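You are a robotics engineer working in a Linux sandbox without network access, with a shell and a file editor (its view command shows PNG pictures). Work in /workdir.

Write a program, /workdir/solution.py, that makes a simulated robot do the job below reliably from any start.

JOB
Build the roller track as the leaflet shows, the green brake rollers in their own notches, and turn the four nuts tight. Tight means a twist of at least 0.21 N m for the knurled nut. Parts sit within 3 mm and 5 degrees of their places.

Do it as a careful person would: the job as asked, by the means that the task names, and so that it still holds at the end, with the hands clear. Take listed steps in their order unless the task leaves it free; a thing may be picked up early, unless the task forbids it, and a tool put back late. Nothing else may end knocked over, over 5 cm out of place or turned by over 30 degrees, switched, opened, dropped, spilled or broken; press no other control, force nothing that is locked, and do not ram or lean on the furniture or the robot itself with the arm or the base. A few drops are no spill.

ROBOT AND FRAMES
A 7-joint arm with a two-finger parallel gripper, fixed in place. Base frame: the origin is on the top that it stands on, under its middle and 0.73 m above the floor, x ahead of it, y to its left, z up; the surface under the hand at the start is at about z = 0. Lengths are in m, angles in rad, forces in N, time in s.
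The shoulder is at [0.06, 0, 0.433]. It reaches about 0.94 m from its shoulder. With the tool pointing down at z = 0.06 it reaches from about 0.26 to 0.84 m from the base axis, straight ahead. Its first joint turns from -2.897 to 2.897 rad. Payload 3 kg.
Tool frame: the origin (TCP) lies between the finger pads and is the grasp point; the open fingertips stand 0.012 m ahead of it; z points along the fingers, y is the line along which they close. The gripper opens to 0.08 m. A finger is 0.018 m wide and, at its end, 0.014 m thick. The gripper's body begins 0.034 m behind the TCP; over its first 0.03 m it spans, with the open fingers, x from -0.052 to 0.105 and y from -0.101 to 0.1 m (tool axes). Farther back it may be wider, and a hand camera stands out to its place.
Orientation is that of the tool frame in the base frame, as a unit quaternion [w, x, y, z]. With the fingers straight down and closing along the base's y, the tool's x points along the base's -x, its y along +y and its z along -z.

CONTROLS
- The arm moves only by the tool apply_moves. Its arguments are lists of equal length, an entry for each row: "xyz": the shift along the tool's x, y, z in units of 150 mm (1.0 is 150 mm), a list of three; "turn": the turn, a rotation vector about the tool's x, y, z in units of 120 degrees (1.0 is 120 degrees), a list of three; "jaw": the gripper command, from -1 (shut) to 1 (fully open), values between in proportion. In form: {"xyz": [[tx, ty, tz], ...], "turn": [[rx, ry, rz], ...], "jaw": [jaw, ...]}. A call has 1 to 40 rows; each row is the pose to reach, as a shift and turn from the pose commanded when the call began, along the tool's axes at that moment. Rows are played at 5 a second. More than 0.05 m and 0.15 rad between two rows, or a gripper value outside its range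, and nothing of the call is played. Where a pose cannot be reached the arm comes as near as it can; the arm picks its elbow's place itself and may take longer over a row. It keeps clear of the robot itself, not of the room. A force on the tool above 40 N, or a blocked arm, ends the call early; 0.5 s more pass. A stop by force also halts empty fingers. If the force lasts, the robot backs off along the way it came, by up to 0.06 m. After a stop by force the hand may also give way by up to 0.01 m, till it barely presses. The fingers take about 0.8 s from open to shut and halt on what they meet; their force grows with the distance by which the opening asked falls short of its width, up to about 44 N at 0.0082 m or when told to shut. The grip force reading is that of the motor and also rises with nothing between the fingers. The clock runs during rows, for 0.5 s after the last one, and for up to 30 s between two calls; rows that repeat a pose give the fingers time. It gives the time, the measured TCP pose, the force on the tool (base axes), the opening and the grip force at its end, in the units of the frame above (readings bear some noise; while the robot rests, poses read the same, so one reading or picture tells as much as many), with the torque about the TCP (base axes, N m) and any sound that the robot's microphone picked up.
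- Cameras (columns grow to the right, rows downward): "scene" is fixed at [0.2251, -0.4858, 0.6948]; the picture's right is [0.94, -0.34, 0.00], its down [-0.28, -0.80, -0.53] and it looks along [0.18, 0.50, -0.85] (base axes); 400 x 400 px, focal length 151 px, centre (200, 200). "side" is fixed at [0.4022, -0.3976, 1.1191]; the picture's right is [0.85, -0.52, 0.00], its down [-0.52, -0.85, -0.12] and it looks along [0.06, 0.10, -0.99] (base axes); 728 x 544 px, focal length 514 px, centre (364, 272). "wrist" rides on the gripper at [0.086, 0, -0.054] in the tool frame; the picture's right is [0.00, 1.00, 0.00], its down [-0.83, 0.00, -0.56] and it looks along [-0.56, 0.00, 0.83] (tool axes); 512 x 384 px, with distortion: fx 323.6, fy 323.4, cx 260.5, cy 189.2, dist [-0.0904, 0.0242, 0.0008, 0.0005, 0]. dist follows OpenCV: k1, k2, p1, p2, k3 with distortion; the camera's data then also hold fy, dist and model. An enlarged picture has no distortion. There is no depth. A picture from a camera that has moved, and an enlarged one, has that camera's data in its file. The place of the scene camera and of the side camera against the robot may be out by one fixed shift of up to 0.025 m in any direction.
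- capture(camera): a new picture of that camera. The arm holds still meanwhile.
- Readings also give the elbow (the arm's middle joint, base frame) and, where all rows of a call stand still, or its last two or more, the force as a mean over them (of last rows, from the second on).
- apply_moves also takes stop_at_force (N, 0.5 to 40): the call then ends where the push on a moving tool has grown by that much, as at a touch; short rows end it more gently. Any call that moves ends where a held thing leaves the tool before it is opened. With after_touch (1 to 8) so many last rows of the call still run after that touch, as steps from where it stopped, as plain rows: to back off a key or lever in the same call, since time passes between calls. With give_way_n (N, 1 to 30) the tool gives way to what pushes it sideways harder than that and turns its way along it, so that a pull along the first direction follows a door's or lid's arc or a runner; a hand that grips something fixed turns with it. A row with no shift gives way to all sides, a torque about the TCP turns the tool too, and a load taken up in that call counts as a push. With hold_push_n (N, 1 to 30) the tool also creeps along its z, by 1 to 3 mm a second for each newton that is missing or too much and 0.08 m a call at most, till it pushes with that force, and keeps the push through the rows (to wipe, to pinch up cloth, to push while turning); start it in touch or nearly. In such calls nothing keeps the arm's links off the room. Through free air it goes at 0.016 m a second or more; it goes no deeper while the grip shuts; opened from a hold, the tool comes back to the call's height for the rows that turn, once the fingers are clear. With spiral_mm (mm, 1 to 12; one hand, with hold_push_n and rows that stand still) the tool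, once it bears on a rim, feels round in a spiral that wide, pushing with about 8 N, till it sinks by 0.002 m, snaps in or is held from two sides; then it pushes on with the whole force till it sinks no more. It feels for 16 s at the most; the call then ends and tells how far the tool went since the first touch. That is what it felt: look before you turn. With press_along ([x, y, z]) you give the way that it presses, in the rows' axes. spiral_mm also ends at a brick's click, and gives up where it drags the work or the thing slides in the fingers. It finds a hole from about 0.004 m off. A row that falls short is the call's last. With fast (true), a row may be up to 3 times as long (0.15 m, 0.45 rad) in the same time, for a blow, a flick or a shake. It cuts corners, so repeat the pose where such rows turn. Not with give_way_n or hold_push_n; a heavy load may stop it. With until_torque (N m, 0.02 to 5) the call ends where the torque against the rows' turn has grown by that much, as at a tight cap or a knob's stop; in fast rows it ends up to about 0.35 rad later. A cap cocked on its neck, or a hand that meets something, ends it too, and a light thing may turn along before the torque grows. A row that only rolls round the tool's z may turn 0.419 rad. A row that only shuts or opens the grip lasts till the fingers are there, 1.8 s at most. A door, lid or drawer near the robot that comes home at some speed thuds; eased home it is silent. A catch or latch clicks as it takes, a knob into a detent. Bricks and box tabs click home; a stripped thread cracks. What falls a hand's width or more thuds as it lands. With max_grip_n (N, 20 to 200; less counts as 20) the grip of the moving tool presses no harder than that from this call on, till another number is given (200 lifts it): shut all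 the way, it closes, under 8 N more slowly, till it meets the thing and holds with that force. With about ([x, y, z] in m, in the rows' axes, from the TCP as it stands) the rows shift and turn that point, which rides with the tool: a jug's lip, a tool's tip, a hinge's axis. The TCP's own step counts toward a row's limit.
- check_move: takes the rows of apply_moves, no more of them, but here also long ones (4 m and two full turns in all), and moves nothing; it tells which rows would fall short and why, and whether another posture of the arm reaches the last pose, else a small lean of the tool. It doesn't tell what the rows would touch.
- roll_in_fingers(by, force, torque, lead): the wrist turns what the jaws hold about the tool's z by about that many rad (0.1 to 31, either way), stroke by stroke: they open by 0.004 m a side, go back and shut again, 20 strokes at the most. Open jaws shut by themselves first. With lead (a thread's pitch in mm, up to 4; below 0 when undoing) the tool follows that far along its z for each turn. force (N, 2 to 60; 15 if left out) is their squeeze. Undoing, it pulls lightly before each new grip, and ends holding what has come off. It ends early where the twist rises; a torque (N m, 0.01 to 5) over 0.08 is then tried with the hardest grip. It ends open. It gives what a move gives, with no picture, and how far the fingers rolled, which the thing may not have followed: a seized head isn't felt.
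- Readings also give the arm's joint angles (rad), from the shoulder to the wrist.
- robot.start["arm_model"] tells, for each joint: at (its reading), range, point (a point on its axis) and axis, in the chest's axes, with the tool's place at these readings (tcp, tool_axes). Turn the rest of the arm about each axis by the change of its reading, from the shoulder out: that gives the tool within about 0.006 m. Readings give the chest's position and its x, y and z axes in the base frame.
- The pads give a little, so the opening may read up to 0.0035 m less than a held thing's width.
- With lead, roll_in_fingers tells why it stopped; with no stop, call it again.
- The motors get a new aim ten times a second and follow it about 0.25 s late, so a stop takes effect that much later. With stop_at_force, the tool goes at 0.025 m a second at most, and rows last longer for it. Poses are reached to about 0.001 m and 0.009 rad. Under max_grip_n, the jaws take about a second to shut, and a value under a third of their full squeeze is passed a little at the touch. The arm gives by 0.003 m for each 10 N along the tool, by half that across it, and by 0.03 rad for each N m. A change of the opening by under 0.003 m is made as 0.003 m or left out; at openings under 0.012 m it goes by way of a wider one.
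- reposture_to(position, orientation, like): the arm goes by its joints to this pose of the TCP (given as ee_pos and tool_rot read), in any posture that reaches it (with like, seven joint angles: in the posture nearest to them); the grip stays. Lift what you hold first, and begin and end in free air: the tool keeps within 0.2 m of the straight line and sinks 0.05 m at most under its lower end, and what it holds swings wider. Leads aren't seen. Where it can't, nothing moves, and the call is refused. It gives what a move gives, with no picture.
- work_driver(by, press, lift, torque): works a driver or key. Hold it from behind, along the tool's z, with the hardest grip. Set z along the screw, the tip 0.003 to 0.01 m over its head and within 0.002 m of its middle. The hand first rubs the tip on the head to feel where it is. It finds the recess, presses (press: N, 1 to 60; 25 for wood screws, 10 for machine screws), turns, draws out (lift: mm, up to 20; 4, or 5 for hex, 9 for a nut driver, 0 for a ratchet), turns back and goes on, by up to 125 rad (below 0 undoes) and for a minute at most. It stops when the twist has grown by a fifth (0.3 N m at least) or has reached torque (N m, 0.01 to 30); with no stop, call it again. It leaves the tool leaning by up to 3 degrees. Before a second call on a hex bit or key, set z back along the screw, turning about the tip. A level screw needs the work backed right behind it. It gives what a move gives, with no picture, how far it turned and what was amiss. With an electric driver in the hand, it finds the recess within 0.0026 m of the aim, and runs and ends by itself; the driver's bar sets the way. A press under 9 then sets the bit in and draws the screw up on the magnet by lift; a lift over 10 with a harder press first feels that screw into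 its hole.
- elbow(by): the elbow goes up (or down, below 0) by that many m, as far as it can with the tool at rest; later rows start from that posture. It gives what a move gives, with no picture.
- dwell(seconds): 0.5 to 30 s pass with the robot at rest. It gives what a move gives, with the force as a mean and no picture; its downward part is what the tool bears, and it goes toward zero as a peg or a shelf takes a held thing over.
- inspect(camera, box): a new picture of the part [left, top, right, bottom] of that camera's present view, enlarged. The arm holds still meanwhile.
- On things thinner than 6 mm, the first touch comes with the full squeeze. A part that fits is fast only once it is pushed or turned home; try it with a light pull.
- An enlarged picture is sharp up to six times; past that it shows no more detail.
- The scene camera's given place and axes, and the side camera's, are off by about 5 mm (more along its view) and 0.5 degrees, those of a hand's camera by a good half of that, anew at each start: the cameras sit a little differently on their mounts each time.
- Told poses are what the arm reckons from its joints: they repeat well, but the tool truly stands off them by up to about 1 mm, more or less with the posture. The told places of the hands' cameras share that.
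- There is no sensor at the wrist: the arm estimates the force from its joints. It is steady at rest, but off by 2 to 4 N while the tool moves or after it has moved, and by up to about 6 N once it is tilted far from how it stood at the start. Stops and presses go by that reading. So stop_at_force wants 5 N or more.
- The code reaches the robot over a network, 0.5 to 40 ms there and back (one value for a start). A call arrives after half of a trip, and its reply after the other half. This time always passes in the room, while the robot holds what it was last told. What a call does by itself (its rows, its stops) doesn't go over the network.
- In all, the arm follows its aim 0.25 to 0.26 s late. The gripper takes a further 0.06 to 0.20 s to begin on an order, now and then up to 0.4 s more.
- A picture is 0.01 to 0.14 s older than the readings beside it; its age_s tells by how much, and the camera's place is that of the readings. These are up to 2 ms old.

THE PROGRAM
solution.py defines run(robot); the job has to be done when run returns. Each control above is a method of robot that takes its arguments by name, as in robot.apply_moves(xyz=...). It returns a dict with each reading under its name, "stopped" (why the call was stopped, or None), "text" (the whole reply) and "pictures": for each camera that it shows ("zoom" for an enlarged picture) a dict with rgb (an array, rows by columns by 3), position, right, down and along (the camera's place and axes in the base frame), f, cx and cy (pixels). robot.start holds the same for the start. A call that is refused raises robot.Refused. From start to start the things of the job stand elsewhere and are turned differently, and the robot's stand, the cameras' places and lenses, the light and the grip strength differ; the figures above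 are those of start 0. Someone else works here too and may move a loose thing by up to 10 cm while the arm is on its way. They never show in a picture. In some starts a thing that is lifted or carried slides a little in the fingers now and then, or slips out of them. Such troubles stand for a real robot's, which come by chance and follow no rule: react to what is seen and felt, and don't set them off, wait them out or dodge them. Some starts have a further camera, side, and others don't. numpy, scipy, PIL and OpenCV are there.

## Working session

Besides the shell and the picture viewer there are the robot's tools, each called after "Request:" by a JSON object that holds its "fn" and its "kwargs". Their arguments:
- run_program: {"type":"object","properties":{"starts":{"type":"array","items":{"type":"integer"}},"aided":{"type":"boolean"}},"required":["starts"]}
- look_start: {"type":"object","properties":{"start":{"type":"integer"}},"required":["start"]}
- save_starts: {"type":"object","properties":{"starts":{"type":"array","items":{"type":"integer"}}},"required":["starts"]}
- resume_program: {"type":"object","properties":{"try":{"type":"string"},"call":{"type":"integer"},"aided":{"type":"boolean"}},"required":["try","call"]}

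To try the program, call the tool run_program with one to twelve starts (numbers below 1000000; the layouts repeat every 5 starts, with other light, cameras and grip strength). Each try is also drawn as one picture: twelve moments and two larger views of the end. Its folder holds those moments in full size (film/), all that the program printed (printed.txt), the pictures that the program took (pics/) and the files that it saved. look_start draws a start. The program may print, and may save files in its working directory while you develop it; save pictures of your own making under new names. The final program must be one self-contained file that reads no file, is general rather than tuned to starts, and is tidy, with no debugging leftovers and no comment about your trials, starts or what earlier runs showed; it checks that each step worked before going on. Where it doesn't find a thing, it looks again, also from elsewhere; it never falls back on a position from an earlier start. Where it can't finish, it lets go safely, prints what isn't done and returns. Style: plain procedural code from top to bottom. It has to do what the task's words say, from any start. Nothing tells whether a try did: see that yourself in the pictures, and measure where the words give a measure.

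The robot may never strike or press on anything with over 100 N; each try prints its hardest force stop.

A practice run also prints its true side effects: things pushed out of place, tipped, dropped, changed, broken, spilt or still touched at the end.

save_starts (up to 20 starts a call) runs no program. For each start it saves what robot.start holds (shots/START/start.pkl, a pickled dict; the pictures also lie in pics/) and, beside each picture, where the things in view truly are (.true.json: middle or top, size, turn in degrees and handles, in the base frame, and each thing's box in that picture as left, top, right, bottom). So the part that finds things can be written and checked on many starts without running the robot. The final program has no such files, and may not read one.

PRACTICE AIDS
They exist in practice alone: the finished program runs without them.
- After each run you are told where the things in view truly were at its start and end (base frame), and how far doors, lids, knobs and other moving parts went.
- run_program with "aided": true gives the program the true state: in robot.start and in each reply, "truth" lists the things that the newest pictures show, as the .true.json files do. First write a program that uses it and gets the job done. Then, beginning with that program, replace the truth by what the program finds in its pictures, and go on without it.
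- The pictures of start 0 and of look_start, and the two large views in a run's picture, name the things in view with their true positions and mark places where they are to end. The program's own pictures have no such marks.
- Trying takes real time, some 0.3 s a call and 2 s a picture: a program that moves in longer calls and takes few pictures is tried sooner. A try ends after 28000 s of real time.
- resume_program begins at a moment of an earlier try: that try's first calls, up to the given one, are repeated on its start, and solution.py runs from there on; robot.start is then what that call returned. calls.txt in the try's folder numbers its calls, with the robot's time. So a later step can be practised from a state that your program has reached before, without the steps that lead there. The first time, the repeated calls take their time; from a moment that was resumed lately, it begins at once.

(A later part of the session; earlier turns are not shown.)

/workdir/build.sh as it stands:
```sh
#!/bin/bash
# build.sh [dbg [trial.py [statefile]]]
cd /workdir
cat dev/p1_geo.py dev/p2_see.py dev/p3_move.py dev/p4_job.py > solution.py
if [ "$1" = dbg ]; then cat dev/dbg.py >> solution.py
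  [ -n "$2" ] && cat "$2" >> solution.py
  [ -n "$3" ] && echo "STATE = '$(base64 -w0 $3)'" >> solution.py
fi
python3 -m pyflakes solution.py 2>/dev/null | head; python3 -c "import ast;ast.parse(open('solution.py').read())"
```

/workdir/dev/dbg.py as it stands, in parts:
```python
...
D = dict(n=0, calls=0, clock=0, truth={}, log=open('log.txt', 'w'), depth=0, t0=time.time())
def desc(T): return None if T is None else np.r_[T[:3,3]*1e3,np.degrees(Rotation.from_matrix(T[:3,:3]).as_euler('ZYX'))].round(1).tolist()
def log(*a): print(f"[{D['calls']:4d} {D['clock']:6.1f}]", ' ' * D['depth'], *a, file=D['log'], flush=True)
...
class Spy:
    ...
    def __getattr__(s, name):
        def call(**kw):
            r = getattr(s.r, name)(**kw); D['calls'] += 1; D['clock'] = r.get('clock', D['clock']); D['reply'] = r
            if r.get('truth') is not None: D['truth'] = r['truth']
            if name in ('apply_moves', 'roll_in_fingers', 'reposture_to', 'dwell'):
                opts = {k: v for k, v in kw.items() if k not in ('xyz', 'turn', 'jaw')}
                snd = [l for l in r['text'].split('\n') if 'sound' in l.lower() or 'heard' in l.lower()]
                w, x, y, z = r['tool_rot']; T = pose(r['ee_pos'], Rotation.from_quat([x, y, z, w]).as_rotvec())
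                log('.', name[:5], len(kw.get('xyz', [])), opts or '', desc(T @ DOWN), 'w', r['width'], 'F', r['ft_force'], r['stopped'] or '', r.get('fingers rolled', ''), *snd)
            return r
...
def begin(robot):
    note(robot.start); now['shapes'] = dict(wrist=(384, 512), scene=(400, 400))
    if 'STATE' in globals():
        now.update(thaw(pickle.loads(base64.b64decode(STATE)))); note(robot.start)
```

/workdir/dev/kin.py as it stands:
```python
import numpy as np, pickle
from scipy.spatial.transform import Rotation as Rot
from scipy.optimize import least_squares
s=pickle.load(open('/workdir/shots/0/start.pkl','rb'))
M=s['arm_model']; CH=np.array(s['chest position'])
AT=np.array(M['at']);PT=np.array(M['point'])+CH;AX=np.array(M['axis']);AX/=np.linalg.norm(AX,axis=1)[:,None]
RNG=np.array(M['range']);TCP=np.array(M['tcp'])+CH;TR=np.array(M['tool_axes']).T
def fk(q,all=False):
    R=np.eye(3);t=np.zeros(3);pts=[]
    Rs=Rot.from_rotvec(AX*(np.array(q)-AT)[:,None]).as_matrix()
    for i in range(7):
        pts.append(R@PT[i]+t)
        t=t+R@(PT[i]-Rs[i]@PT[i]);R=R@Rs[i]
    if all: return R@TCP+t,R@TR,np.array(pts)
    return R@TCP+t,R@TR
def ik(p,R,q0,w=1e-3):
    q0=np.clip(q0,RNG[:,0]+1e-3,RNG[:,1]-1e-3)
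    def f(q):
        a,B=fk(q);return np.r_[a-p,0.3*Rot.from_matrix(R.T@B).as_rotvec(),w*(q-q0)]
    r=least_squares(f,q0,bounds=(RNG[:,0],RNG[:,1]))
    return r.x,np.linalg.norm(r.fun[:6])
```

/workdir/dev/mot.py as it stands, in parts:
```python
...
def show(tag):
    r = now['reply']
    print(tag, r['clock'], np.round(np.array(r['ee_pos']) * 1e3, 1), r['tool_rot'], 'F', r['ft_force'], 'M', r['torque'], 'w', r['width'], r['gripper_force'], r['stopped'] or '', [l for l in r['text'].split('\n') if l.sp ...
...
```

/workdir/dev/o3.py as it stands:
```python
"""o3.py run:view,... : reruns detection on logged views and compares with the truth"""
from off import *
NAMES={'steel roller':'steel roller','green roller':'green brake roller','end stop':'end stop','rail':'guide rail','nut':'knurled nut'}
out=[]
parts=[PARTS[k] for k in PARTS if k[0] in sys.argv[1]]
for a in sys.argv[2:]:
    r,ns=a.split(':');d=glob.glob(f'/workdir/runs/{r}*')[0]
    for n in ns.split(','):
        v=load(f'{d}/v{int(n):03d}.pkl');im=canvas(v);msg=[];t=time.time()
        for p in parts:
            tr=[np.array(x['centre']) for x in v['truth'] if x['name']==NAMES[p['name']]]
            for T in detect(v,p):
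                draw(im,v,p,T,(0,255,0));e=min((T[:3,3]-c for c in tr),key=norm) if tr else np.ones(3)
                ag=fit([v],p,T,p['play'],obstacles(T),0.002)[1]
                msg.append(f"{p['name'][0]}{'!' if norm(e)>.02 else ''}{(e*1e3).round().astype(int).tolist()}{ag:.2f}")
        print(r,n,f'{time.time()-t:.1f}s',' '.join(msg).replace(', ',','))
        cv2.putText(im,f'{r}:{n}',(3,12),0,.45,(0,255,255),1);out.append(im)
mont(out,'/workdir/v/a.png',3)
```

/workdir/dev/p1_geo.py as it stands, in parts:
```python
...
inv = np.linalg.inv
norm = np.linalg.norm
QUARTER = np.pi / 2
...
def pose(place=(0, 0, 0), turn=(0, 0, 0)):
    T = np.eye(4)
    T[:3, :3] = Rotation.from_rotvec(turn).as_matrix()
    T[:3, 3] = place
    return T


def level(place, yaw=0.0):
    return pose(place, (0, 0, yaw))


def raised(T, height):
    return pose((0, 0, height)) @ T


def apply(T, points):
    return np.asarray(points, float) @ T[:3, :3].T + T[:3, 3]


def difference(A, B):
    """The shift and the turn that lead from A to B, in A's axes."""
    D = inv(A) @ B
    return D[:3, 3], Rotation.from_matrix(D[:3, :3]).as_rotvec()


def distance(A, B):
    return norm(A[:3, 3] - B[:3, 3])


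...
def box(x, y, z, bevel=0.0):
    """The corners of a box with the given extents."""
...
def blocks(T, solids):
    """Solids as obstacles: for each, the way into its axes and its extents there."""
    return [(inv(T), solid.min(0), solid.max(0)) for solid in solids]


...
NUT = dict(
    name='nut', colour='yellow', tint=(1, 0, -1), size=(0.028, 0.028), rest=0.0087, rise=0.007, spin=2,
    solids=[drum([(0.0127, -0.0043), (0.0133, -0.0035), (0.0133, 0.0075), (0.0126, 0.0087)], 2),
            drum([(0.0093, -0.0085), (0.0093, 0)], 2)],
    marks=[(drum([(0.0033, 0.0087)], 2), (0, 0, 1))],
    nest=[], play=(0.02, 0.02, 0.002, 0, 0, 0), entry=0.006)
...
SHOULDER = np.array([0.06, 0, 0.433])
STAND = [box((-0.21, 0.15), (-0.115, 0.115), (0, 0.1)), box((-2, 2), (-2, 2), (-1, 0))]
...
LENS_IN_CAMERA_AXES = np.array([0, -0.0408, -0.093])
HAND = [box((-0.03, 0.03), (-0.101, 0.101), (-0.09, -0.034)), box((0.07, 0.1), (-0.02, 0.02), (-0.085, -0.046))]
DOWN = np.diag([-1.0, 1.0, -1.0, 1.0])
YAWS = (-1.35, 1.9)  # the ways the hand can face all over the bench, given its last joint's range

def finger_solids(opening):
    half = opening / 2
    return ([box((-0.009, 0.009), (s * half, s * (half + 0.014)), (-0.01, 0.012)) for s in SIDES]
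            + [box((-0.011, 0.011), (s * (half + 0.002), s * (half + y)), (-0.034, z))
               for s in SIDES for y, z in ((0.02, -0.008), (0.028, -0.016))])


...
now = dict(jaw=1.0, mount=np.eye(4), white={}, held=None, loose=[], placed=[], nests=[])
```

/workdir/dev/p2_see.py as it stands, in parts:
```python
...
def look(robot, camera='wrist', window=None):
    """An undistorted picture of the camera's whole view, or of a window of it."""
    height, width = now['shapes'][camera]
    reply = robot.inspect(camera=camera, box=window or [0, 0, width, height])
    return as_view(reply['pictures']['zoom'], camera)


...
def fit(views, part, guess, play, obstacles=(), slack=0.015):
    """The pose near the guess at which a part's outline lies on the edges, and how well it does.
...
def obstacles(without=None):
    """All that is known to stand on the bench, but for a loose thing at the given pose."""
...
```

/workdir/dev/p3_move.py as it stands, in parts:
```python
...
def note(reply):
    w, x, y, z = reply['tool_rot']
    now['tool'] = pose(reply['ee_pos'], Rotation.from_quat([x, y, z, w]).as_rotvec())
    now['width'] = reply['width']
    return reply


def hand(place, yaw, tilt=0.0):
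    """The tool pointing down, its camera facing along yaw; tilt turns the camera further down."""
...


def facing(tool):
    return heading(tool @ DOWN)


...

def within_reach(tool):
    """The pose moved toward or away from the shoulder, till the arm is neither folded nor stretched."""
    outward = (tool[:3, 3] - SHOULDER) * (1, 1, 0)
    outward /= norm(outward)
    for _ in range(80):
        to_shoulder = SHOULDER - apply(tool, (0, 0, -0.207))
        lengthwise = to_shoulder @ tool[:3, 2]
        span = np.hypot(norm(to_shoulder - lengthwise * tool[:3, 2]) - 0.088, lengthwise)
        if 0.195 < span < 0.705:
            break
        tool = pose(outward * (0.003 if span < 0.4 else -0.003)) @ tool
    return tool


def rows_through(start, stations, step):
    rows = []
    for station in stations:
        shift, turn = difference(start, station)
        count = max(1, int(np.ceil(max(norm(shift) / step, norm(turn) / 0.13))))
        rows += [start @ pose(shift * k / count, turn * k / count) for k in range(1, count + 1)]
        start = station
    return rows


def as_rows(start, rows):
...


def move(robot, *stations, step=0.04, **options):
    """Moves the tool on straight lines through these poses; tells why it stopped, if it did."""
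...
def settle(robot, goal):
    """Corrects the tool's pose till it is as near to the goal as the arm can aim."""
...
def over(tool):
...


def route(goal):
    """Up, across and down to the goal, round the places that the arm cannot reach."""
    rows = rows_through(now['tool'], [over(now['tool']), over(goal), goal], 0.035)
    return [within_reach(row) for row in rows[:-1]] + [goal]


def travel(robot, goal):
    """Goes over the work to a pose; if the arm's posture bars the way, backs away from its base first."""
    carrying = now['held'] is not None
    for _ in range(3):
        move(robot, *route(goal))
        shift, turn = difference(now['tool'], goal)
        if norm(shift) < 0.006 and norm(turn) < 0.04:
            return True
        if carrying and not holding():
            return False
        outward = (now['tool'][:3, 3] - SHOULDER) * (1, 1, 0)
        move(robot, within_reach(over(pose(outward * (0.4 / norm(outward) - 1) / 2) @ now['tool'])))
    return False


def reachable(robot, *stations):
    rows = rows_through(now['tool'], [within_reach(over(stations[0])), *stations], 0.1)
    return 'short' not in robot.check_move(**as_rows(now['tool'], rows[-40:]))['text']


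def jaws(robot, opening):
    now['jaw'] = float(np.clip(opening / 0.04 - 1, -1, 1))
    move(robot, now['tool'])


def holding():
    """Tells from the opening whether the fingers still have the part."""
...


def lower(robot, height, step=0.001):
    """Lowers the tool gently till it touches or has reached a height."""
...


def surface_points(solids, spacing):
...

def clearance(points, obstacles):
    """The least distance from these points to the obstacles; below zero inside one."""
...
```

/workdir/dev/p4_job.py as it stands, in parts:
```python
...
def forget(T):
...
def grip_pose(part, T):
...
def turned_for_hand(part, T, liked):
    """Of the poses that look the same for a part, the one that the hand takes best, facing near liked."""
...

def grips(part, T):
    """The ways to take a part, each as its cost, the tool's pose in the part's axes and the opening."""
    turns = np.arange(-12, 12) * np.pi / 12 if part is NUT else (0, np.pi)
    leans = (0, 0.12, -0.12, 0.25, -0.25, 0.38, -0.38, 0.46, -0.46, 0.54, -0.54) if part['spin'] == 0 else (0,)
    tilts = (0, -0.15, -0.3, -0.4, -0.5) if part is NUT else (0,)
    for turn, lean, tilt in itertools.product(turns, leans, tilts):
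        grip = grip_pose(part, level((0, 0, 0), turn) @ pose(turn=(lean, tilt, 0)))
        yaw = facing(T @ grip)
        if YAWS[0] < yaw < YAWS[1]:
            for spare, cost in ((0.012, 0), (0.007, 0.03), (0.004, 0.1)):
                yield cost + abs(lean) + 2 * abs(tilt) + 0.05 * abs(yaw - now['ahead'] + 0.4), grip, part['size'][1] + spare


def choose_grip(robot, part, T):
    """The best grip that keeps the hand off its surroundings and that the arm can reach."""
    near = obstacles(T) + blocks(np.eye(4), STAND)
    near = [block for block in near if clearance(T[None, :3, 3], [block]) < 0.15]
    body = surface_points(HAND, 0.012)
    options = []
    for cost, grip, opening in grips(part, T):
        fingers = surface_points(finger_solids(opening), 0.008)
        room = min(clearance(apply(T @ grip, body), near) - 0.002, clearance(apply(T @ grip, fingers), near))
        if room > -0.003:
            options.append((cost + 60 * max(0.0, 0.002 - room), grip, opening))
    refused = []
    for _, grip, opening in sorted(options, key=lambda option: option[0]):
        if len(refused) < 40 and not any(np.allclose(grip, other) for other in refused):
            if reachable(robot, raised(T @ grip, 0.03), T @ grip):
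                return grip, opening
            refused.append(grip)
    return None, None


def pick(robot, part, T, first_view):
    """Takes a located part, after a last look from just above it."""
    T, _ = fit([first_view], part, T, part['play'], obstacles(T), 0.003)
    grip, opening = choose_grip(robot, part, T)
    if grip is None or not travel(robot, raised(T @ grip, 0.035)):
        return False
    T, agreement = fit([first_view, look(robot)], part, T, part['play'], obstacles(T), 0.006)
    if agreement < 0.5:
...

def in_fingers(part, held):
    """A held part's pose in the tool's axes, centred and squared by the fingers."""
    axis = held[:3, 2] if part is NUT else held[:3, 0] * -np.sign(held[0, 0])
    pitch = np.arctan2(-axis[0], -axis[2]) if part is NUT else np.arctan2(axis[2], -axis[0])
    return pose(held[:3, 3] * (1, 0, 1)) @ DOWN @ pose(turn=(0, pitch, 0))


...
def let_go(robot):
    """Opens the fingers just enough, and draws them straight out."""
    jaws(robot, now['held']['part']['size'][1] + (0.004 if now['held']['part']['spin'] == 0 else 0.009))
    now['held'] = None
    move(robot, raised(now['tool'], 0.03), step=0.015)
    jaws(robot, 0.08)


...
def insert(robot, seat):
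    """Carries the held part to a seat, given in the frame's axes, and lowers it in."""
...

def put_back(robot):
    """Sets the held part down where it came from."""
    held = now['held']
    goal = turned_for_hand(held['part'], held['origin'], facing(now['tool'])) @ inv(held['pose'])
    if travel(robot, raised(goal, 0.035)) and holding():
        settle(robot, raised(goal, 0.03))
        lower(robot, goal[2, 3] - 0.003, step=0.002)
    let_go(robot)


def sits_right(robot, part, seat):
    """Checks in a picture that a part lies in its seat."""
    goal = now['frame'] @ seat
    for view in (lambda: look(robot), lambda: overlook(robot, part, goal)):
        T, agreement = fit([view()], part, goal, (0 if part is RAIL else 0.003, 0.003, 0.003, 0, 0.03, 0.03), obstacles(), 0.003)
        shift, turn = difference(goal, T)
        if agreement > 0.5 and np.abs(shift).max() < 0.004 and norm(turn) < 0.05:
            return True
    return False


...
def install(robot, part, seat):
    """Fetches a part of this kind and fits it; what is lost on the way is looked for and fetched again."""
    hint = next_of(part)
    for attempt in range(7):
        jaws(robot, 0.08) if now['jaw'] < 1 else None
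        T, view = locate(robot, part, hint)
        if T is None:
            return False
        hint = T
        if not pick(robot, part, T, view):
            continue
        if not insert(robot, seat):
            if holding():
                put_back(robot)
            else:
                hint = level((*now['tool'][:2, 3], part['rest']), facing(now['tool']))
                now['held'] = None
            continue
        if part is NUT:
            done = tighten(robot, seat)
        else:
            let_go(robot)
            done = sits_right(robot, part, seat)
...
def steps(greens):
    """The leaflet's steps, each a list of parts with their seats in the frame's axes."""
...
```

View /workdir/v/a.png

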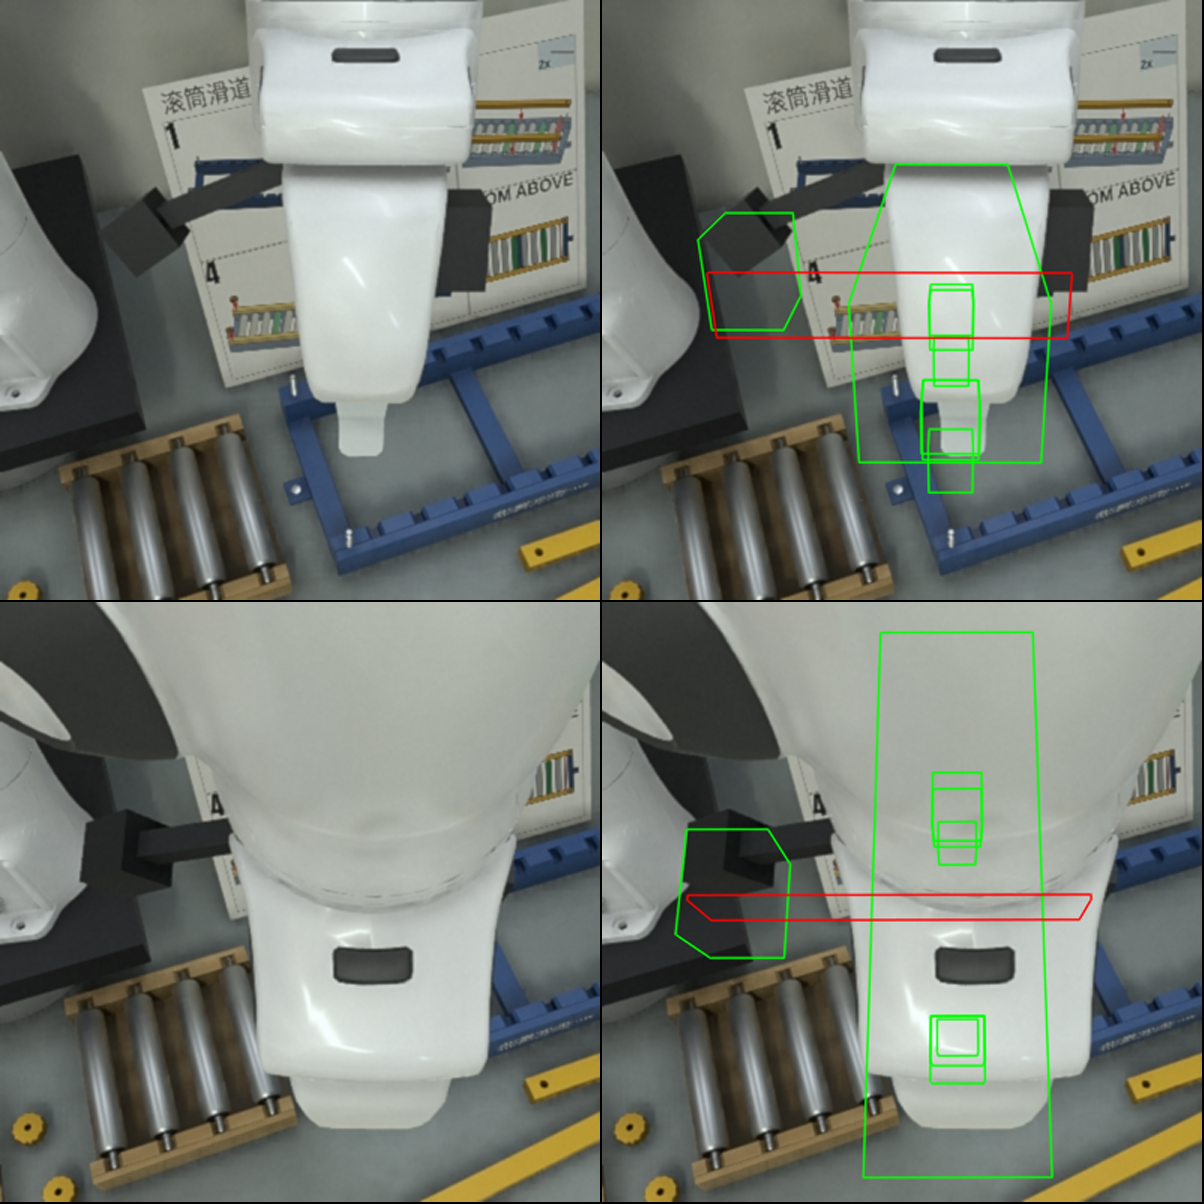

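```bash
cd /workdir
python3 - <<'EOF'
s=open('dev/p1_geo.py').read()
s=s.replace('''HAND = [box((-0.03, 0.03), (-0.101, 0.101), (-0.09, -0.034)), box((0.07, 0.1), (-0.02, 0.02), (-0.085, -0.046))]
''','''HAND = [box((-0.023, 0.023), (-0.101, 0.101), (-0.06, -0.034)), box((-0.031, 0.031), (-0.101, 0.101), (-0.1, -0.06)),
        box((-0.052, -0.02), (-0.03, 0.03), (-0.09, -0.041)), box((0.07, 0.105), (-0.022, 0.022), (-0.085, -0.046))]
''')
s=s.replace("YAWS = (-1.35, 1.9)","YAWS = (-1.85, 1.9)")
s=s.replace('''def apply(T, points):''','''def backed(tool, by):
    return tool @ pose((0, 0, -by))


def apply(T, points):''')
open('dev/p1_geo.py','w').write(s)

s=open('dev/p3_move.py').read()
old=s[s.index('def within_reach'):s.index('def rows_through')]
s=s.replace(old,'''def within_reach(tool):
    """The pose moved out or in, till the arm is neither folded nor stretched and the hand is off its base."""
    outward = (tool[:3, 3] - SHOULDER) * (1, 1, 0)
    outward /= norm(outward)
    body = surface_points(HAND, 0.05)
    for _ in range(80):
        to_shoulder = SHOULDER - apply(tool, (0, 0, -0.207))
        lengthwise = to_shoulder @ tool[:3, 2]
        span = np.hypot(norm(to_shoulder - lengthwise * tool[:3, 2]) - 0.088, lengthwise)
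        if 0.195 < span < 0.705 and norm(apply(tool, body)[:, :2], axis=1).min() > 0.145:
            break
        tool = pose(outward * (0.003 if span < 0.6 else -0.003)) @ tool
    return tool


''')
old=s[s.index('def route'):s.index('def travel')]
s=s.replace(old,'''def route(goal):
    """Up, across and down to the goal, round the places and the turns that the arm cannot reach."""
    stations = [over(now['tool']), over(goal)]
    yaws = [facing(station) for station in stations]
    if np.ptp(yaws) > 2.5:
        stations.insert(1, hand(np.mean([station[:3, 3] for station in stations], 0), np.mean(yaws)))
    rows = rows_through(stations[0], stations[1:], 0.035)
    return [stations[0]] + [within_reach(row) for row in rows[:-1]] + [stations[-1], goal]


''')
old=s[s.index('def reachable'):s.index('def jaws')]
s=s.replace(old,'''def reachable(robot, *stations):
    rows = route(stations[0])
    rows = rows[:-2][::max(1, len(rows) // 12)] + rows[-2:] + list(stations[1:])
    return 'short' not in robot.check_move(**as_rows(now['tool'], rows))['text']


''')
s=s.replace('''    for station in stations:
        shift, turn = difference(start, station)
        count = max(1, int(np.ceil(max(norm(shift) / step, norm(turn) / 0.13))))
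''','''    for station in stations:
        shift, turn = difference(start, station)
        count = max(1, int(np.ceil(max(norm(shift) / step, norm(turn) / 0.135))))
''')
s=s.replace('''    now['jaw'] = float(np.clip(opening / 0.04 - 1, -1, 1))
    move(robot, now['tool'])
''','''    jaw = float(np.clip(opening / 0.04 - 1, -1, 1))
    if jaw != now['jaw']:
        now['jaw'] = jaw
        move(robot, now['tool'])
''')
open('dev/p3_move.py','w').write(s)

s=open('dev/p4_job.py').read()
old=s[s.index('def grips'):s.index('def in_fingers')]
s=s.replace(old,'''def grips(part, T):
    """The ways to take a part, each as its cost, the tool's pose in the part's axes and the opening."""
    turns = np.arange(-12, 12) * np.pi / 12 if part is NUT else (0, np.pi)
    leans = (0, 0.12, -0.12, 0.25, -0.25, 0.38, -0.38, 0.46, -0.46, 0.54, -0.54) if part['spin'] == 0 else (0,)
    tilts = (0, 0.4, 0.6, 0.7, 0.8) if part is NUT else (0,)
    for turn, lean, tilt in itertools.product(turns, leans, tilts):
        grip = raised(grip_pose(part, level((0, 0, 0), turn) @ pose(turn=(lean, tilt, 0))), 0.004 * tilt)
        yaw = facing(T @ grip)
        inward = np.cos(yaw - np.arctan2(-T[1, 3], -T[0, 3])) < -0.8
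        if YAWS[0] < yaw < YAWS[1] and (inward or not tilt):
            for spare, cost in ((0.012, 0), (0.007, 0.03), (0.004, 0.1)):
                yield cost + abs(lean) + 2 * tilt + 0.05 * abs(yaw - now['ahead'] + 0.4), grip, part['size'][1] + spare


def room_for(tool, opening, T):
    """How far the hand stays from all but the loose part at T."""
    near = [block for block in obstacles(T) + blocks(np.eye(4), STAND) if clearance(tool[None, :3, 3], [block]) < 0.15]
    body = clearance(apply(tool, surface_points(HAND, 0.012)), near) - 0.002
    return min(body, clearance(apply(tool, surface_points(finger_solids(opening), 0.008)), near))


def choose_grip(robot, part, T):
    """The best grip that keeps the hand off its surroundings and that the arm can reach."""
    options = []
    for cost, grip, opening in grips(part, T):
        room = room_for(T @ grip, opening, T)
        if room > -0.003:
            options.append((cost + 60 * max(0.0, 0.002 - room), grip, opening))
    refused = []
    for _, grip, opening in sorted(options, key=lambda option: option[0]):
        if len(refused) < 60 and not any(np.allclose(grip, other) for other in refused):
            if reachable(robot, backed(T @ grip, 0.035), T @ grip):
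                return grip, opening
            refused.append(grip)
    return None, None


def pick(robot, part, T, first_view):
    """Takes a located part, after a last look from just above it."""
    grip, opening = choose_grip(robot, part, T)
    if grip is None or not travel(robot, backed(T @ grip, 0.035)):
        return False
    T, agreement = fit([first_view, look(robot)], part, T, part['play'], obstacles(T), 0.006)
    if agreement < 0.5:
        return False
    goal = T @ grip
    jaws(robot, opening)
    settle(robot, backed(goal, 0.03))
    move(robot, goal, step=0.004, stop_at_force=9)
    if distance(now['tool'], goal) < 0.004:
        jaws(robot, 0)
        now['held'] = dict(part=part, pose=in_fingers(part, inv(now['tool']) @ T), origin=T)
        if holding():
            now['nests'].append((part, T))
            forget(T)
            move(robot, raised(now['tool'], 0.012), backed(raised(now['tool'], 0.012), 0.02))
            return True
        now['held'] = None
        jaws(robot, max(opening, now['width'] + 0.006))
    move(robot, backed(now['tool'], 0.035))
    return False


''')
s=s.replace("inward = np.cos(yaw - np.arctan2(-T[1, 3], -T[0, 3])) < -0.8","inward = np.cos(yaw - np.arctan2(T[1, 3], T[0, 3])) > 0.8")
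s=s.replace("    move(robot, raised(now['tool'], 0.03), step=0.015)\n","    move(robot, backed(now['tool'], 0.03), step=0.015)\n")
old=s[s.index('def put_back'):s.index('def sits_right')]
s=s.replace(old,'''def set_down(robot, place):
    """Sets the held part down in a pose on the bench or in its tray."""
    goal = place @ inv(now['held']['pose'])
    if travel(robot, raised(goal, 0.03)) and holding():
        settle(robot, raised(goal, 0.02))
        lower(robot, goal[2, 3] - 0.003, step=0.002)
    let_go(robot)
    return place


def free_place():
    """A clear place for the held part, well away from the robot's base."""
    held = now['held']
    T = level((*held['origin'][:2, 3], held['part']['rest']), facing(now['tool']))
    outward = T[:3, 3] * (1, 1, 0) / norm(T[:2, 3])
    places = [pose(outward * (radius - norm(T[:2, 3])) + T[:3, 1] * aside) @ T
              for radius in (0.3, 0.34, 0.38, 0.42) for aside in (0, 0.04, -0.04)]
    return max(places, key=lambda U: min(clearance(U[None, :3, 3], obstacles()), 0.09))


''')
s=s.replace('''        jaws(robot, 0.08) if now['jaw'] < 1 else None
''','''        jaws(robot, 0.08)
''')
s=s.replace('''        if not insert(robot, seat):
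            if holding():
                put_back(robot)
''','''        if part is NUT and now['held']['pose'][2, 2] > -0.98:
            hint = set_down(robot, free_place())
            continue
        if not insert(robot, seat):
            if holding():
                set_down(robot, turned_for_hand(part, now['held']['origin'], facing(now['tool'])))
''')
open('dev/p4_job.py','w').write(s)
s=open('dev/dbg.py').read()
s=s.replace("put_back","set_down")
open('dev/dbg.py','w').write(s)
EOF
cat > dev/t_r.py <<'EOF'
def trial(robot):
    begin(robot)
    todo = steps([1, 4])[len(now['placed']):]
    while todo and install(robot, *todo[0]): todo.pop(0)
    print('left', len(todo))
EOF
ls runs/015_start10/*.state; ./build.sh dbg dev/t_r.py runs/015_start10/s0137.state; sed -n '130,140p' runs/015_start10/calls.txt | cut -c1-150
```

```text
runs/015_start10/s0021.state
runs/015_start10/s0041.state
runs/015_start10/s0061.state
runs/015_start10/s0080.state
runs/015_start10/s0098.state
runs/015_start10/s0119.state
runs/015_start10/s0137.state
130 189.1 s inspect
131 190.5 s apply_moves
132 191.2 s apply_moves
133 196.2 s apply_moves
134 197.5 s apply_moves
135 198.6 s apply_moves
136 199.7 s apply_moves
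137 199.8 s inspect
138 202.8 s apply_moves
139 202.8 s inspect
140 204.1 s check_move
```

Request:
{"fn": "resume_program", "kwargs": {"try": "015_start10", "call": 137, "aided": true}}

```text
start 10: the program ran to its end; ended at 710 s after 486 calls; force stops 0; side effects: none; picture: runs/018_start10/film.png
truly, at the start (base frame, m): steel roller middle [0.213, -0.208, 0.026], turned 0.0 degrees; steel roller middle [0.783, -0.208, 0.026], turned 0.0 degrees; steel roller middle [0.121, -0.208, 0.026], turned 0.0 degrees; green brake roller middle [0.829, -0.208, 0.026], turned 0.0 degrees; steel roller middle [0.737, -0.208, 0.026], turned 0.0 degrees; steel roller middle [0.075, -0.208, 0.026], turned 0.0 degrees; green brake roller middle [0.875, -0.208, 0.026], turned 0.0 degrees; steel roller middle [0.167, -0.208, 0.026], turned 0.0 degrees; end stop middle [-0.045, -0.25, 0.038], turned 0.0 degrees; guide rail middle [0.331, -0.405, 0.009], turned 6.0 degrees; guide rail middle [0.638, -0.342, 0.009], turned -1.0 degrees; knurled nut middle [-0.02, -0.379, 0.009], turned -91.0 degrees; knurled nut middle [0.08, -0.353, 0.009], turned -57.0 degrees; knurled nut middle [0.024, -0.289, 0.009], turned -117.0 degrees; knurled nut middle [0.006, -0.226, 0.009], turned -89.0 degrees; track leaflet middle [0.439, 0.022, 0.133], turned -1.0 degrees
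truly, at the end (base frame, m): steel roller middle [0.399, -0.205, 0.036], turned 0.0 degrees; steel roller middle [0.315, -0.205, 0.036], turned 0.0 degrees; steel roller middle [0.525, -0.205, 0.036], turned 0.0 degrees; green brake roller middle [0.441, -0.204, 0.036], turned 0.0 degrees; steel roller middle [0.356, -0.205, 0.037], turned 0.0 degrees; steel roller middle [0.609, -0.204, 0.036], turned 0.0 degrees; green brake roller middle [0.567, -0.205, 0.036], turned 0.0 degrees; steel roller middle [0.482, -0.205, 0.037], turned 0.0 degrees; end stop middle [-0.045, -0.25, 0.038], turned 0.0 degrees; guide rail middle [0.331, -0.405, 0.009], turned 6.0 degrees; guide rail middle [0.638, -0.342, 0.009], turned -1.0 degrees; knurled nut middle [-0.02, -0.379, 0.009], turned -91.0 degrees; knurled nut middle [0.08, -0.353, 0.009], turned -57.0 degrees; knurled nut middle [0.024, -0.289, 0.009], turned -117.0 degrees; knurled nut middle [0.006, -0.226, 0.009], turned -89.0 degrees
119 insert (, [163.7, 0.0, 49.0, 90.0, 0.0, 0.0]) -> False
179 insert (, [163.7, 0.0, 49.0, 90.0, 0.0, 0.0]) -> False
237 insert (, [163.7, 0.0, 49.0, 90.0, 0.0, 0.0]) -> False
298 insert (, [163.7, 0.0, 49.0, 90.0, 0.0, 0.0]) -> False
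359 insert (, [163.7, 0.0, 49.0, 90.0, 0.0, 0.0]) -> False
418 insert (, [163.7, 0.0, 49.0, 90.0, 0.0, 0.0]) -> False
478 insert (, [163.7, 0.0, 49.0, 90.0, 0.0, 0.0]) -> False
486 install (, end stop, [163.7, 0.0, 49.0, 90.0, 0.0, 0.0]) -> False
left 7
clock 709.5 calls 486 views 45 real 947
```

```bash
cd /workdir/runs/018_start10; cat > /workdir/lg <<'EOF'
#!/bin/bash
# lg run from to [width]
awk -v a=$2 -v b=$3 '{n=substr($0,2,4)+0; if (n>=a && n<=b) print}' /workdir/runs/$1*/log.txt | sed -e 's/, /,/g' -e 's/the force on the tool changed.*/TOUCH/' -e "s/{'stop_at_force': \([0-9]*\)}/s\1/" -e 's/  */ /g' | cut -c1-${4:-170}
EOF
chmod +x /workdir/lg; /workdir/lg 018 52 100 260
```

```text
[ 52 248.4] . apply 1 [85.6,-210.1,65.5,89.6,-0.3,14.1] w 0.0377 F [-0.2,-1.7,-0.2] 
[ 53 249.2] . apply 1 [83.9,-209.4,58.3,90.1,-0.3,14.1] w 0.0377 F [2.2,-0.8,-1.2] 
[ 54 251.3] . apply 8 s9 [76.5,-208.7,29.3,90.0,-0.5,14.6] w 0.0377 F [1.0,-0.7,-1.2] 
[ 55 252.2] . apply 1 [76.6,-208.7,29.3,90.0,-0.5,14.6] w 0.0248 F [1.5,-0.8,-1.5] 
[ 56 253.3] . apply 2 [81.5,-208.7,60.5,90.1,-0.6,14.6] w 0.0248 F [1.7,-1.3,-3.7] 
[ 56 253.3] <- pick True
[ 56 253.3] insert (,[133.7,0.0,36.0,90.0,0.0,0.0])
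[ 57 257.8] . apply 19 [609.9,-204.7,113.1,90.2,-0.1,-0.2] w 0.0248 F [0.1,-0.3,-1.4] 
[ 58 257.8] view 9 wrist
[ 58 257.8] fit ((view9),steel roller,[609.9,-205.0,109.1,90.2,-0.1,-0.2]) -> ([610.2,-205.2,108.8,90.2,1.0,-0.2],0.6626)
[ 58 257.8] <- see_held True
[ 58 257.8] fit ((view9),frame,[475.8,-205.1,0.0,0.1,0.0,0.0]) -> ([475.9,-204.9,0.0,0.2,0.0,0.0],0.8385)
[ 59 259.3] . apply 3 [608.7,-204.3,57.0,90.2,-1.2,0.1] w 0.0248 F [-0.3,-1.1,-0.4] 
[ 60 260.0] . apply 1 [608.6,-203.9,57.2,90.2,-1.2,0.1] w 0.0248 F [-0.3,-1.0,-0.6] 
[ 61 260.7] . apply 1 [609.5,-204.3,57.9,90.2,-1.2,0.1] w 0.0248 F [0.2,-0.2,-1.6] 
[ 62 265.9] . apply 22 s9 [610.1,-204.4,39.9,90.2,-0.9,0.1] w 0.0248 F [-0.2,-1.0,1.6] stopped in row 22: TOUCH
[ 62 265.9] <- insert True
[ 63 267.0] . apply 1 [610.1,-204.3,39.9,90.2,-0.9,0.1] w 0.0299 F [1.1,-0.5,-0.5] 
[ 64 267.9] . apply 2 [609.2,-204.4,69.6,90.2,-0.9,0.1] w 0.0299 F [1.5,-1.5,-1.6] 
[ 65 269.4] . apply 1 [609.4,-204.5,69.7,90.2,-0.9,0.1] w 0.0796 F [1.4,-1.5,-1.6] 
[ 65 269.4] sits_right (,steel roller,[133.7,0.0,36.0,90.0,0.0,0.0])
[ 66 269.4] view 10 wrist
[ 66 269.4] fit ((view10),steel roller,[609.5,-204.8,36.0,90.1,0.0,0.0]) -> ([609.7,-204.6,36.8,90.1,-0.2,0.0],0.9017)
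[ 66 269.4] <- sits_right True
[ 66 269.4] <- install True
[ 66 269.4] install (,end stop,[163.7,0.0,49.0,90.0,0.0,0.0])
[ 66 269.4] locate (,end stop,[-48.1,-250.0,37.9,90.5,-0.0,4.2])
[ 67 274.7] . apply 23 [-86.7,-291.2,165.0,90.4,-0.4,0.1] w 0.0796 F [1.2,-0.9,-0.2] 
[ 68 274.7] view 11 wrist
[ 68 274.7] <- detect ([-44.7,-250.5,37.8,90.1,-0.0,-0.4])
[ 68 274.7] stock (view11,(end stop)) end s [-45,-250,38,90]
[ 68 274.7] <- locate ([-44.7,-250.5,37.8,90.1,-0.0,-0.4],view11)
[ 68 274.7] pick (,end stop,[-44.7,-250.5,37.8,90.1,-0.0,-0.4],view11)
[ 69 274.7] <- choose_grip ([0.0,0.0,26.0,180.0,0.0,180.0],0.0195)
[ 70 276.4] . apply 5 [-45.3,-249.9,98.0,90.3,0.2,-0.5] w 0.0796 F [0.4,-0.9,0.3] 
[ 71 276.4] view 12 wrist
[ 71 276.4] fit ((view11,view12),end stop,[-44.7,-250.5,37.8,90.1,-0.0,-0.4]) -> ([-44.3,-249.6,35.7,90.1,-0.1,-0.3],0.8794)
[ 72 278.0] . apply 1 [-45.4,-249.8,98.0,90.4,0.1,-0.6] w 0.019 F [0.4,-1.1,0.3] 
[ 73 278.7] . apply 1 [-44.3,-250.4,91.6,89.8,0.1,-0.6] w 0.019 F [-0.4,0.2,0.3] 
[ 74 279.4] . apply 1 [-44.4,-250.3,91.8,89.8,0.1,-0.6] w 0.019 F [-0.5,0.3,0.2] 
[ 75 281.6] . apply 8 s9 [-45.1,-248.9,61.9,89.8,-0.1,-0.1] w 0.019 F [0.5,-1.8,0.0] 
[ 76 282.5] . apply 1 [-45.0,-248.9,61.9,89.8,-0.1,-0.1] w 0.0078 F [0.5,-1.9,-0.2] 
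[ 77 283.4] . apply 2 [-45.1,-249.5,93.9,89.8,-0.1,-0.1] w 0.0078 F [-1.2,-1.7,-1.2] 
[ 77 283.4] <- pick True
[ 77 283.4] insert (,[163.7,0.0,49.0,90.0,0.0,0.0])
[ 78 288.6] . apply 23 [447.7,-214.7,154.9,90.3,0.5,-0.5] w 0.0078 F [0.3,-1.2,-1.0] 
[ 79 289.3] . apply 1 [428.1,-203.7,154.9,90.3,0.5,-0.5] w 0.0078 F [-0.2,-1.7,-0.4] 
[ 80 290.5] . apply 9 [458.6,-203.0,153.3,90.3,0.5,-1.0] w 0.0078 F [0.2,-0.7,-2.8] 
[ 81 291.2] . apply 1 [437.8,-192.4,154.1,90.3,0.7,-1.1] w 0.0078 F [0.9,-2.1,-1.9] 
[ 82 292.3] . apply 8 [469.6,-193.4,152.4,90.2,0.6,-1.2] w 0.0078 F [0.6,-1.9,-0.7] 
[ 83 293.2] . apply 1 [445.6,-182.1,154.0,90.2,0.5,-1.1] w 0.0078 F [0.4,-0.9,-0.5] 
[ 84 293.2] view 13 wrist
[ 84 293.2] fit ((view13),end stop,[446.1,-183.1,127.9,90.2,0.4,-1.1]) -> ([446.4,-184.6,129.2,90.4,2.0,-1.1],0.9893)
[ 84 293.2] <- see_held True
[ 84 293.2] fit ((view13),frame,[475.8,-205.1,0.0,0.1,0.0,0.0]) -> ([475.8,-205.0,0.0,0.1,0.0,0.0],0.9757)
[ 85 294.6] . apply 11 [480.9,-185.9,144.9,90.2,0.6,-1.4] w 0.0078 F [0.7,-2.3,-0.6] 
[ 86 295.4] . apply 9 [488.5,-185.8,141.5,90.1,0.8,-1.9] w 0.0078 F [-1.3,-1.2,-0.6] 
[ 87 296.1] . apply 8 [496.2,-186.5,138.1,90.2,0.5,-2.4] w 0.0078 F [1.8,-0.7,-2.1] 
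[ 88 296.8] . apply 8 [503.8,-187.3,135.2,90.2,0.6,-3.0] w 0.0078 F [-0.2,0.0,-0.3] 
[ 89 297.6] . apply 7 [511.5,-187.4,132.4,90.2,0.8,-3.4] w 0.0078 F [0.4,-1.2,-0.9] 
[ 90 298.3] . apply 7 [518.7,-187.9,129.1,90.2,1.0,-3.9] w 0.0078 F [0.4,-1.4,-1.4] 
[ 91 300.0] . apply 7 s20 [517.7,-187.3,145.4,90.2,1.1,-4.4] w 0.0078 F [0.7,-1.1,-1.8] 
[ 92 300.9] . apply 6 [516.2,-186.7,153.6,90.2,1.3,-4.9] w 0.0078 F [1.2,-1.8,-2.2] 
[ 93 301.9] . apply 2 [473.6,-168.5,154.1,90.2,1.4,-4.9] w 0.0078 F [1.6,-2.0,-1.0] 
[ 94 303.0] . apply 7 [509.8,-176.2,153.4,90.2,1.0,-3.9] w 0.0078 F [0.2,-1.4,-1.1] 
[ 95 303.9] . apply 2 [471.5,-161.2,154.2,90.0,1.0,-4.1] w 0.0078 F [0.5,-0.4,-1.4] 
[ 96 305.0] . apply 7 [506.7,-169.6,152.9,90.2,0.7,-3.5] w 0.0078 F [0.0,-1.7,-0.5] 
[ 97 305.8] . apply 1 [470.1,-155.6,153.7,90.2,0.7,-3.5] w 0.0078 F [0.5,-2.0,-1.2] 
[ 98 305.8] view 14 wrist
[ 98 305.8] fit ((view14),end stop,[471.9,-158.2,129.0,90.4,2.2,-3.5]) -> ([472.0,-158.3,129.1,90.1,2.2,-3.5],0.9682)
[ 98 305.8] <- see_held True
[ 98 305.8] fit ((view14),frame,[475.8,-205.1,0.0,0.1,0.0,0.0]) -> ([475.8,-204.9,0.0,0.1,0.0,0.0],0.86)
[ 99 307.2] . apply 10 [511.8,-167.4,142.0,89.9,0.2,-3.3] w 0.0078 F [0.0,-0.4,-0.6] 
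[ 100 307.9] . apply 7 [519.1,-169.5,138.2,89.9,0.4,-3.6] w 0.0078 F [0.3,-0.5,-0.4] 
```

```bash
cd /workdir; python3 - <<'EOF'
s=open('dev/dbg.py').read()
s=s.replace("""'F', r['ft_force'], r['stopped']""","""'F', r['ft_force'], 'q', np.round(r['joint angles'], 1).tolist() if len(kw.get('xyz', [])) > 4 else '', r['stopped']""")
open('dev/dbg.py','w').write(s)
EOF
cat > dev/t_d.py <<'EOF'
def trial(robot):
    begin(robot)
    print(robot.start['joint angles'], robot.start['elbow'])
    now['jaw'] = -1
    goal = hand((.6395, -.205, .154), QUARTER)
    rows = route(goal)
    print(robot.check_move(**as_rows(now['tool'], rows))['text'])
    for k in range(3, len(rows), 4):
        move(robot, rows[k]); print(desc(now['tool'] @ DOWN)[:3], D['reply']['joint angles'], D['reply']['elbow'])
    move(robot, goal); print(D['reply']['text'])
EOF
./build.sh dbg dev/t_d.py; python3 -c "
import sys;sys.path.insert(0,'dev')
from kin import *
print(RNG);print(AX.round(2));print(PT.round(3));print(AT)"; sed -n '212,216p' runs/018_start10/calls.txt
```

```text
[[-2.86234  2.86234]
 [-1.72788  1.72788]
 [-2.86234  2.86234]
 [ 0.10472  3.03687]
 [-2.86234  2.86234]
 [-0.57596  3.12414]
 [-3.64774  2.07694]]
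[[ 0.    0.    1.  ]
 [-0.1   0.99  0.  ]
 [-0.44 -0.05  0.89]
 [-0.12  0.99 -0.01]
 [ 0.79  0.09 -0.61]
 [-0.11  0.99 -0.  ]
 [-0.   -0.   -1.  ]]
[[ 0.06  -0.     0.433]
 [ 0.06  -0.     0.433]
 [-0.08  -0.015  0.716]
 [-0.007 -0.006  0.753]
 [ 0.345  0.034  0.584]
 [ 0.345  0.034  0.584]
 [ 0.432  0.044  0.477]]
[ 0.10455 -0.46338  0.01309  2.69025  0.00646  0.9156   0.11118]
212 281.6 s apply_moves
213 282.5 s apply_moves
214 283.4 s apply_moves
215 288.6 s apply_moves
216 289.3 s apply_moves
```

Request:
{"fn": "resume_program", "kwargs": {"try": "018_start10", "call": 214}}

```text
start 10: the program ran to its end; ended at 291 s after 7 calls; force stops 0; side effects: track stop is still touched; picture: runs/019_start10/film.png
truly, at the start (base frame, m): steel roller middle [0.213, -0.208, 0.026], turned 0.0 degrees; steel roller middle [0.783, -0.208, 0.026], turned 0.0 degrees; steel roller middle [0.121, -0.208, 0.026], turned 0.0 degrees; green brake roller middle [0.829, -0.208, 0.026], turned 0.0 degrees; steel roller middle [0.737, -0.208, 0.026], turned 0.0 degrees; steel roller middle [0.075, -0.208, 0.026], turned 0.0 degrees; green brake roller middle [0.875, -0.208, 0.026], turned 0.0 degrees; steel roller middle [0.167, -0.208, 0.026], turned 0.0 degrees; end stop middle [-0.045, -0.25, 0.038], turned 0.0 degrees; guide rail middle [0.331, -0.405, 0.009], turned 6.0 degrees; guide rail middle [0.638, -0.342, 0.009], turned -1.0 degrees; knurled nut middle [-0.02, -0.379, 0.009], turned -91.0 degrees; knurled nut middle [0.08, -0.353, 0.009], turned -57.0 degrees; knurled nut middle [0.024, -0.289, 0.009], turned -117.0 degrees; knurled nut middle [0.006, -0.226, 0.009], turned -89.0 degrees; track leaflet middle [0.439, 0.022, 0.133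], turned -1.0 degrees
truly, at the end (base frame, m): steel roller middle [0.399, -0.205, 0.036], turned 0.0 degrees; steel roller middle [0.315, -0.205, 0.036], turned 0.0 degrees; steel roller middle [0.525, -0.205, 0.036], turned 0.0 degrees; green brake roller middle [0.441, -0.204, 0.036], turned 0.0 degrees; steel roller middle [0.356, -0.205, 0.037], turned 0.0 degrees; steel roller middle [0.609, -0.204, 0.036], turned 0.0 degrees; green brake roller middle [0.567, -0.205, 0.036], turned 0.0 degrees; steel roller middle [0.482, -0.205, 0.037], turned 0.0 degrees; end stop middle [0.638, -0.212, 0.129], turned 0.0 degrees; guide rail middle [0.331, -0.405, 0.009], turned 6.0 degrees; guide rail middle [0.638, -0.342, 0.009], turned -1.0 degrees; knurled nut middle [-0.02, -0.379, 0.009], turned -91.0 degrees; knurled nut middle [0.08, -0.353, 0.009], turned -57.0 degrees; knurled nut middle [0.024, -0.289, 0.009], turned -117.0 degrees; knurled nut middle [0.006, -0.226, 0.009], turned -89.0 degrees; track leaflet middle [0.439, 0.022, 0.133], turned -1.0 degrees
[-1.852, 0.398, -0.194, 2.986, -0.316, -0.246, -3.293] [-0.0101, -0.1849, 0.693]
every row is in reach
[58.0, -248.1, 114.4] [-1.225, 0.339, -0.552, 3.032, -0.789, -0.251, -2.552] [0.077, -0.1761, 0.7081]
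[193.8, -234.2, 123.5] [-0.899, 0.257, -0.356, 2.997, -0.759, -0.131, -2.058] [0.134, -0.139, 0.719]
[331.6, -225.4, 133.1] [-0.993, 0.269, 0.162, 2.803, -0.55, 0.079, -1.859] [0.16, -0.1291, 0.7161]
[468.5, -216.0, 141.3] [-0.869, 0.401, 0.311, 2.482, -0.421, 0.298, -1.747] [0.2059, -0.134, 0.6929]
[605.2, -207.2, 151.5] [-0.719, 0.6, 0.339, 2.063, -0.379, 0.536, -1.674] [0.261, -0.139, 0.65]
clock: 291.1
ee_pos: [0.6391, -0.2054, 0.154]
tool_rot: [0.003, 0.709, -0.705, -0.004]
ft_force: [0.3, -2.1, -1.6]
torque: [0.23, 0.08, 0.07]
width: 0.0078
gripper_force: 35.2
joint angles: [-0.682, 0.663, 0.342, 1.936, -0.37, 0.613, -1.674]
elbow: [0.2758, -0.14, 0.634]
joints allow a turn about the tool's z of: [4.538, -2.269]
chest position: [0.0, -0.0, 0.433]
chest axes: [[1.0, 0.0, 0.0], [0.0, 1.0, 0.0], [0.0, 0.0, 1.0]]
clock 291.1 calls 7 views 0 real 105
```

```bash
cd /workdir; cat > dev/t_d.py <<'EOF'
def trial(robot):
    begin(robot)
    now['jaw'] = -1
    move(robot, within_reach(raised(now['tool'], .1)))
    for place, yaw, tilt in (((.6395, -.205, .2), 1.57, 0), ((.075, -.208, .16), 1.57, 0), ((.84, -.208, .16), 1.57, 0), ((.289, -.124, .16), 1.57, 0), ((.01, -.25, .16), -1.57, .7), ((.01, -.25, .16), 1.57, 0), ((.47, -.286, .18), 0, 0), ((.47, -.286, .18), 1.57, 0)):
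        G = within_reach(hand(place, yaw, tilt))
        az = np.arctan2(G[1, 3], G[0, 3] - .06); x, y, z, w = Rotation.from_matrix(G[:3, :3]).as_quat()
        t = D['clock']; t1 = time.time()
        try: r = note(robot.reposture_to(position=G[:3, 3].tolist(), orientation=[w, x, y, z], like=[az, .5, 0, 2.4, 0, .3, az - yaw]))
        except robot.Refused as e: print('refused', e); continue
        print(desc(G @ DOWN)[:3], (difference(now['tool'], G)[0] * 1e3).round(1), r['joint angles'], round(D['clock'] - t, 1), round(time.time() - t1, 1), r['stopped'])
    print(r['text'][:300])
EOF
./build.sh dbg dev/t_d.py
```

```text
(no output)
```

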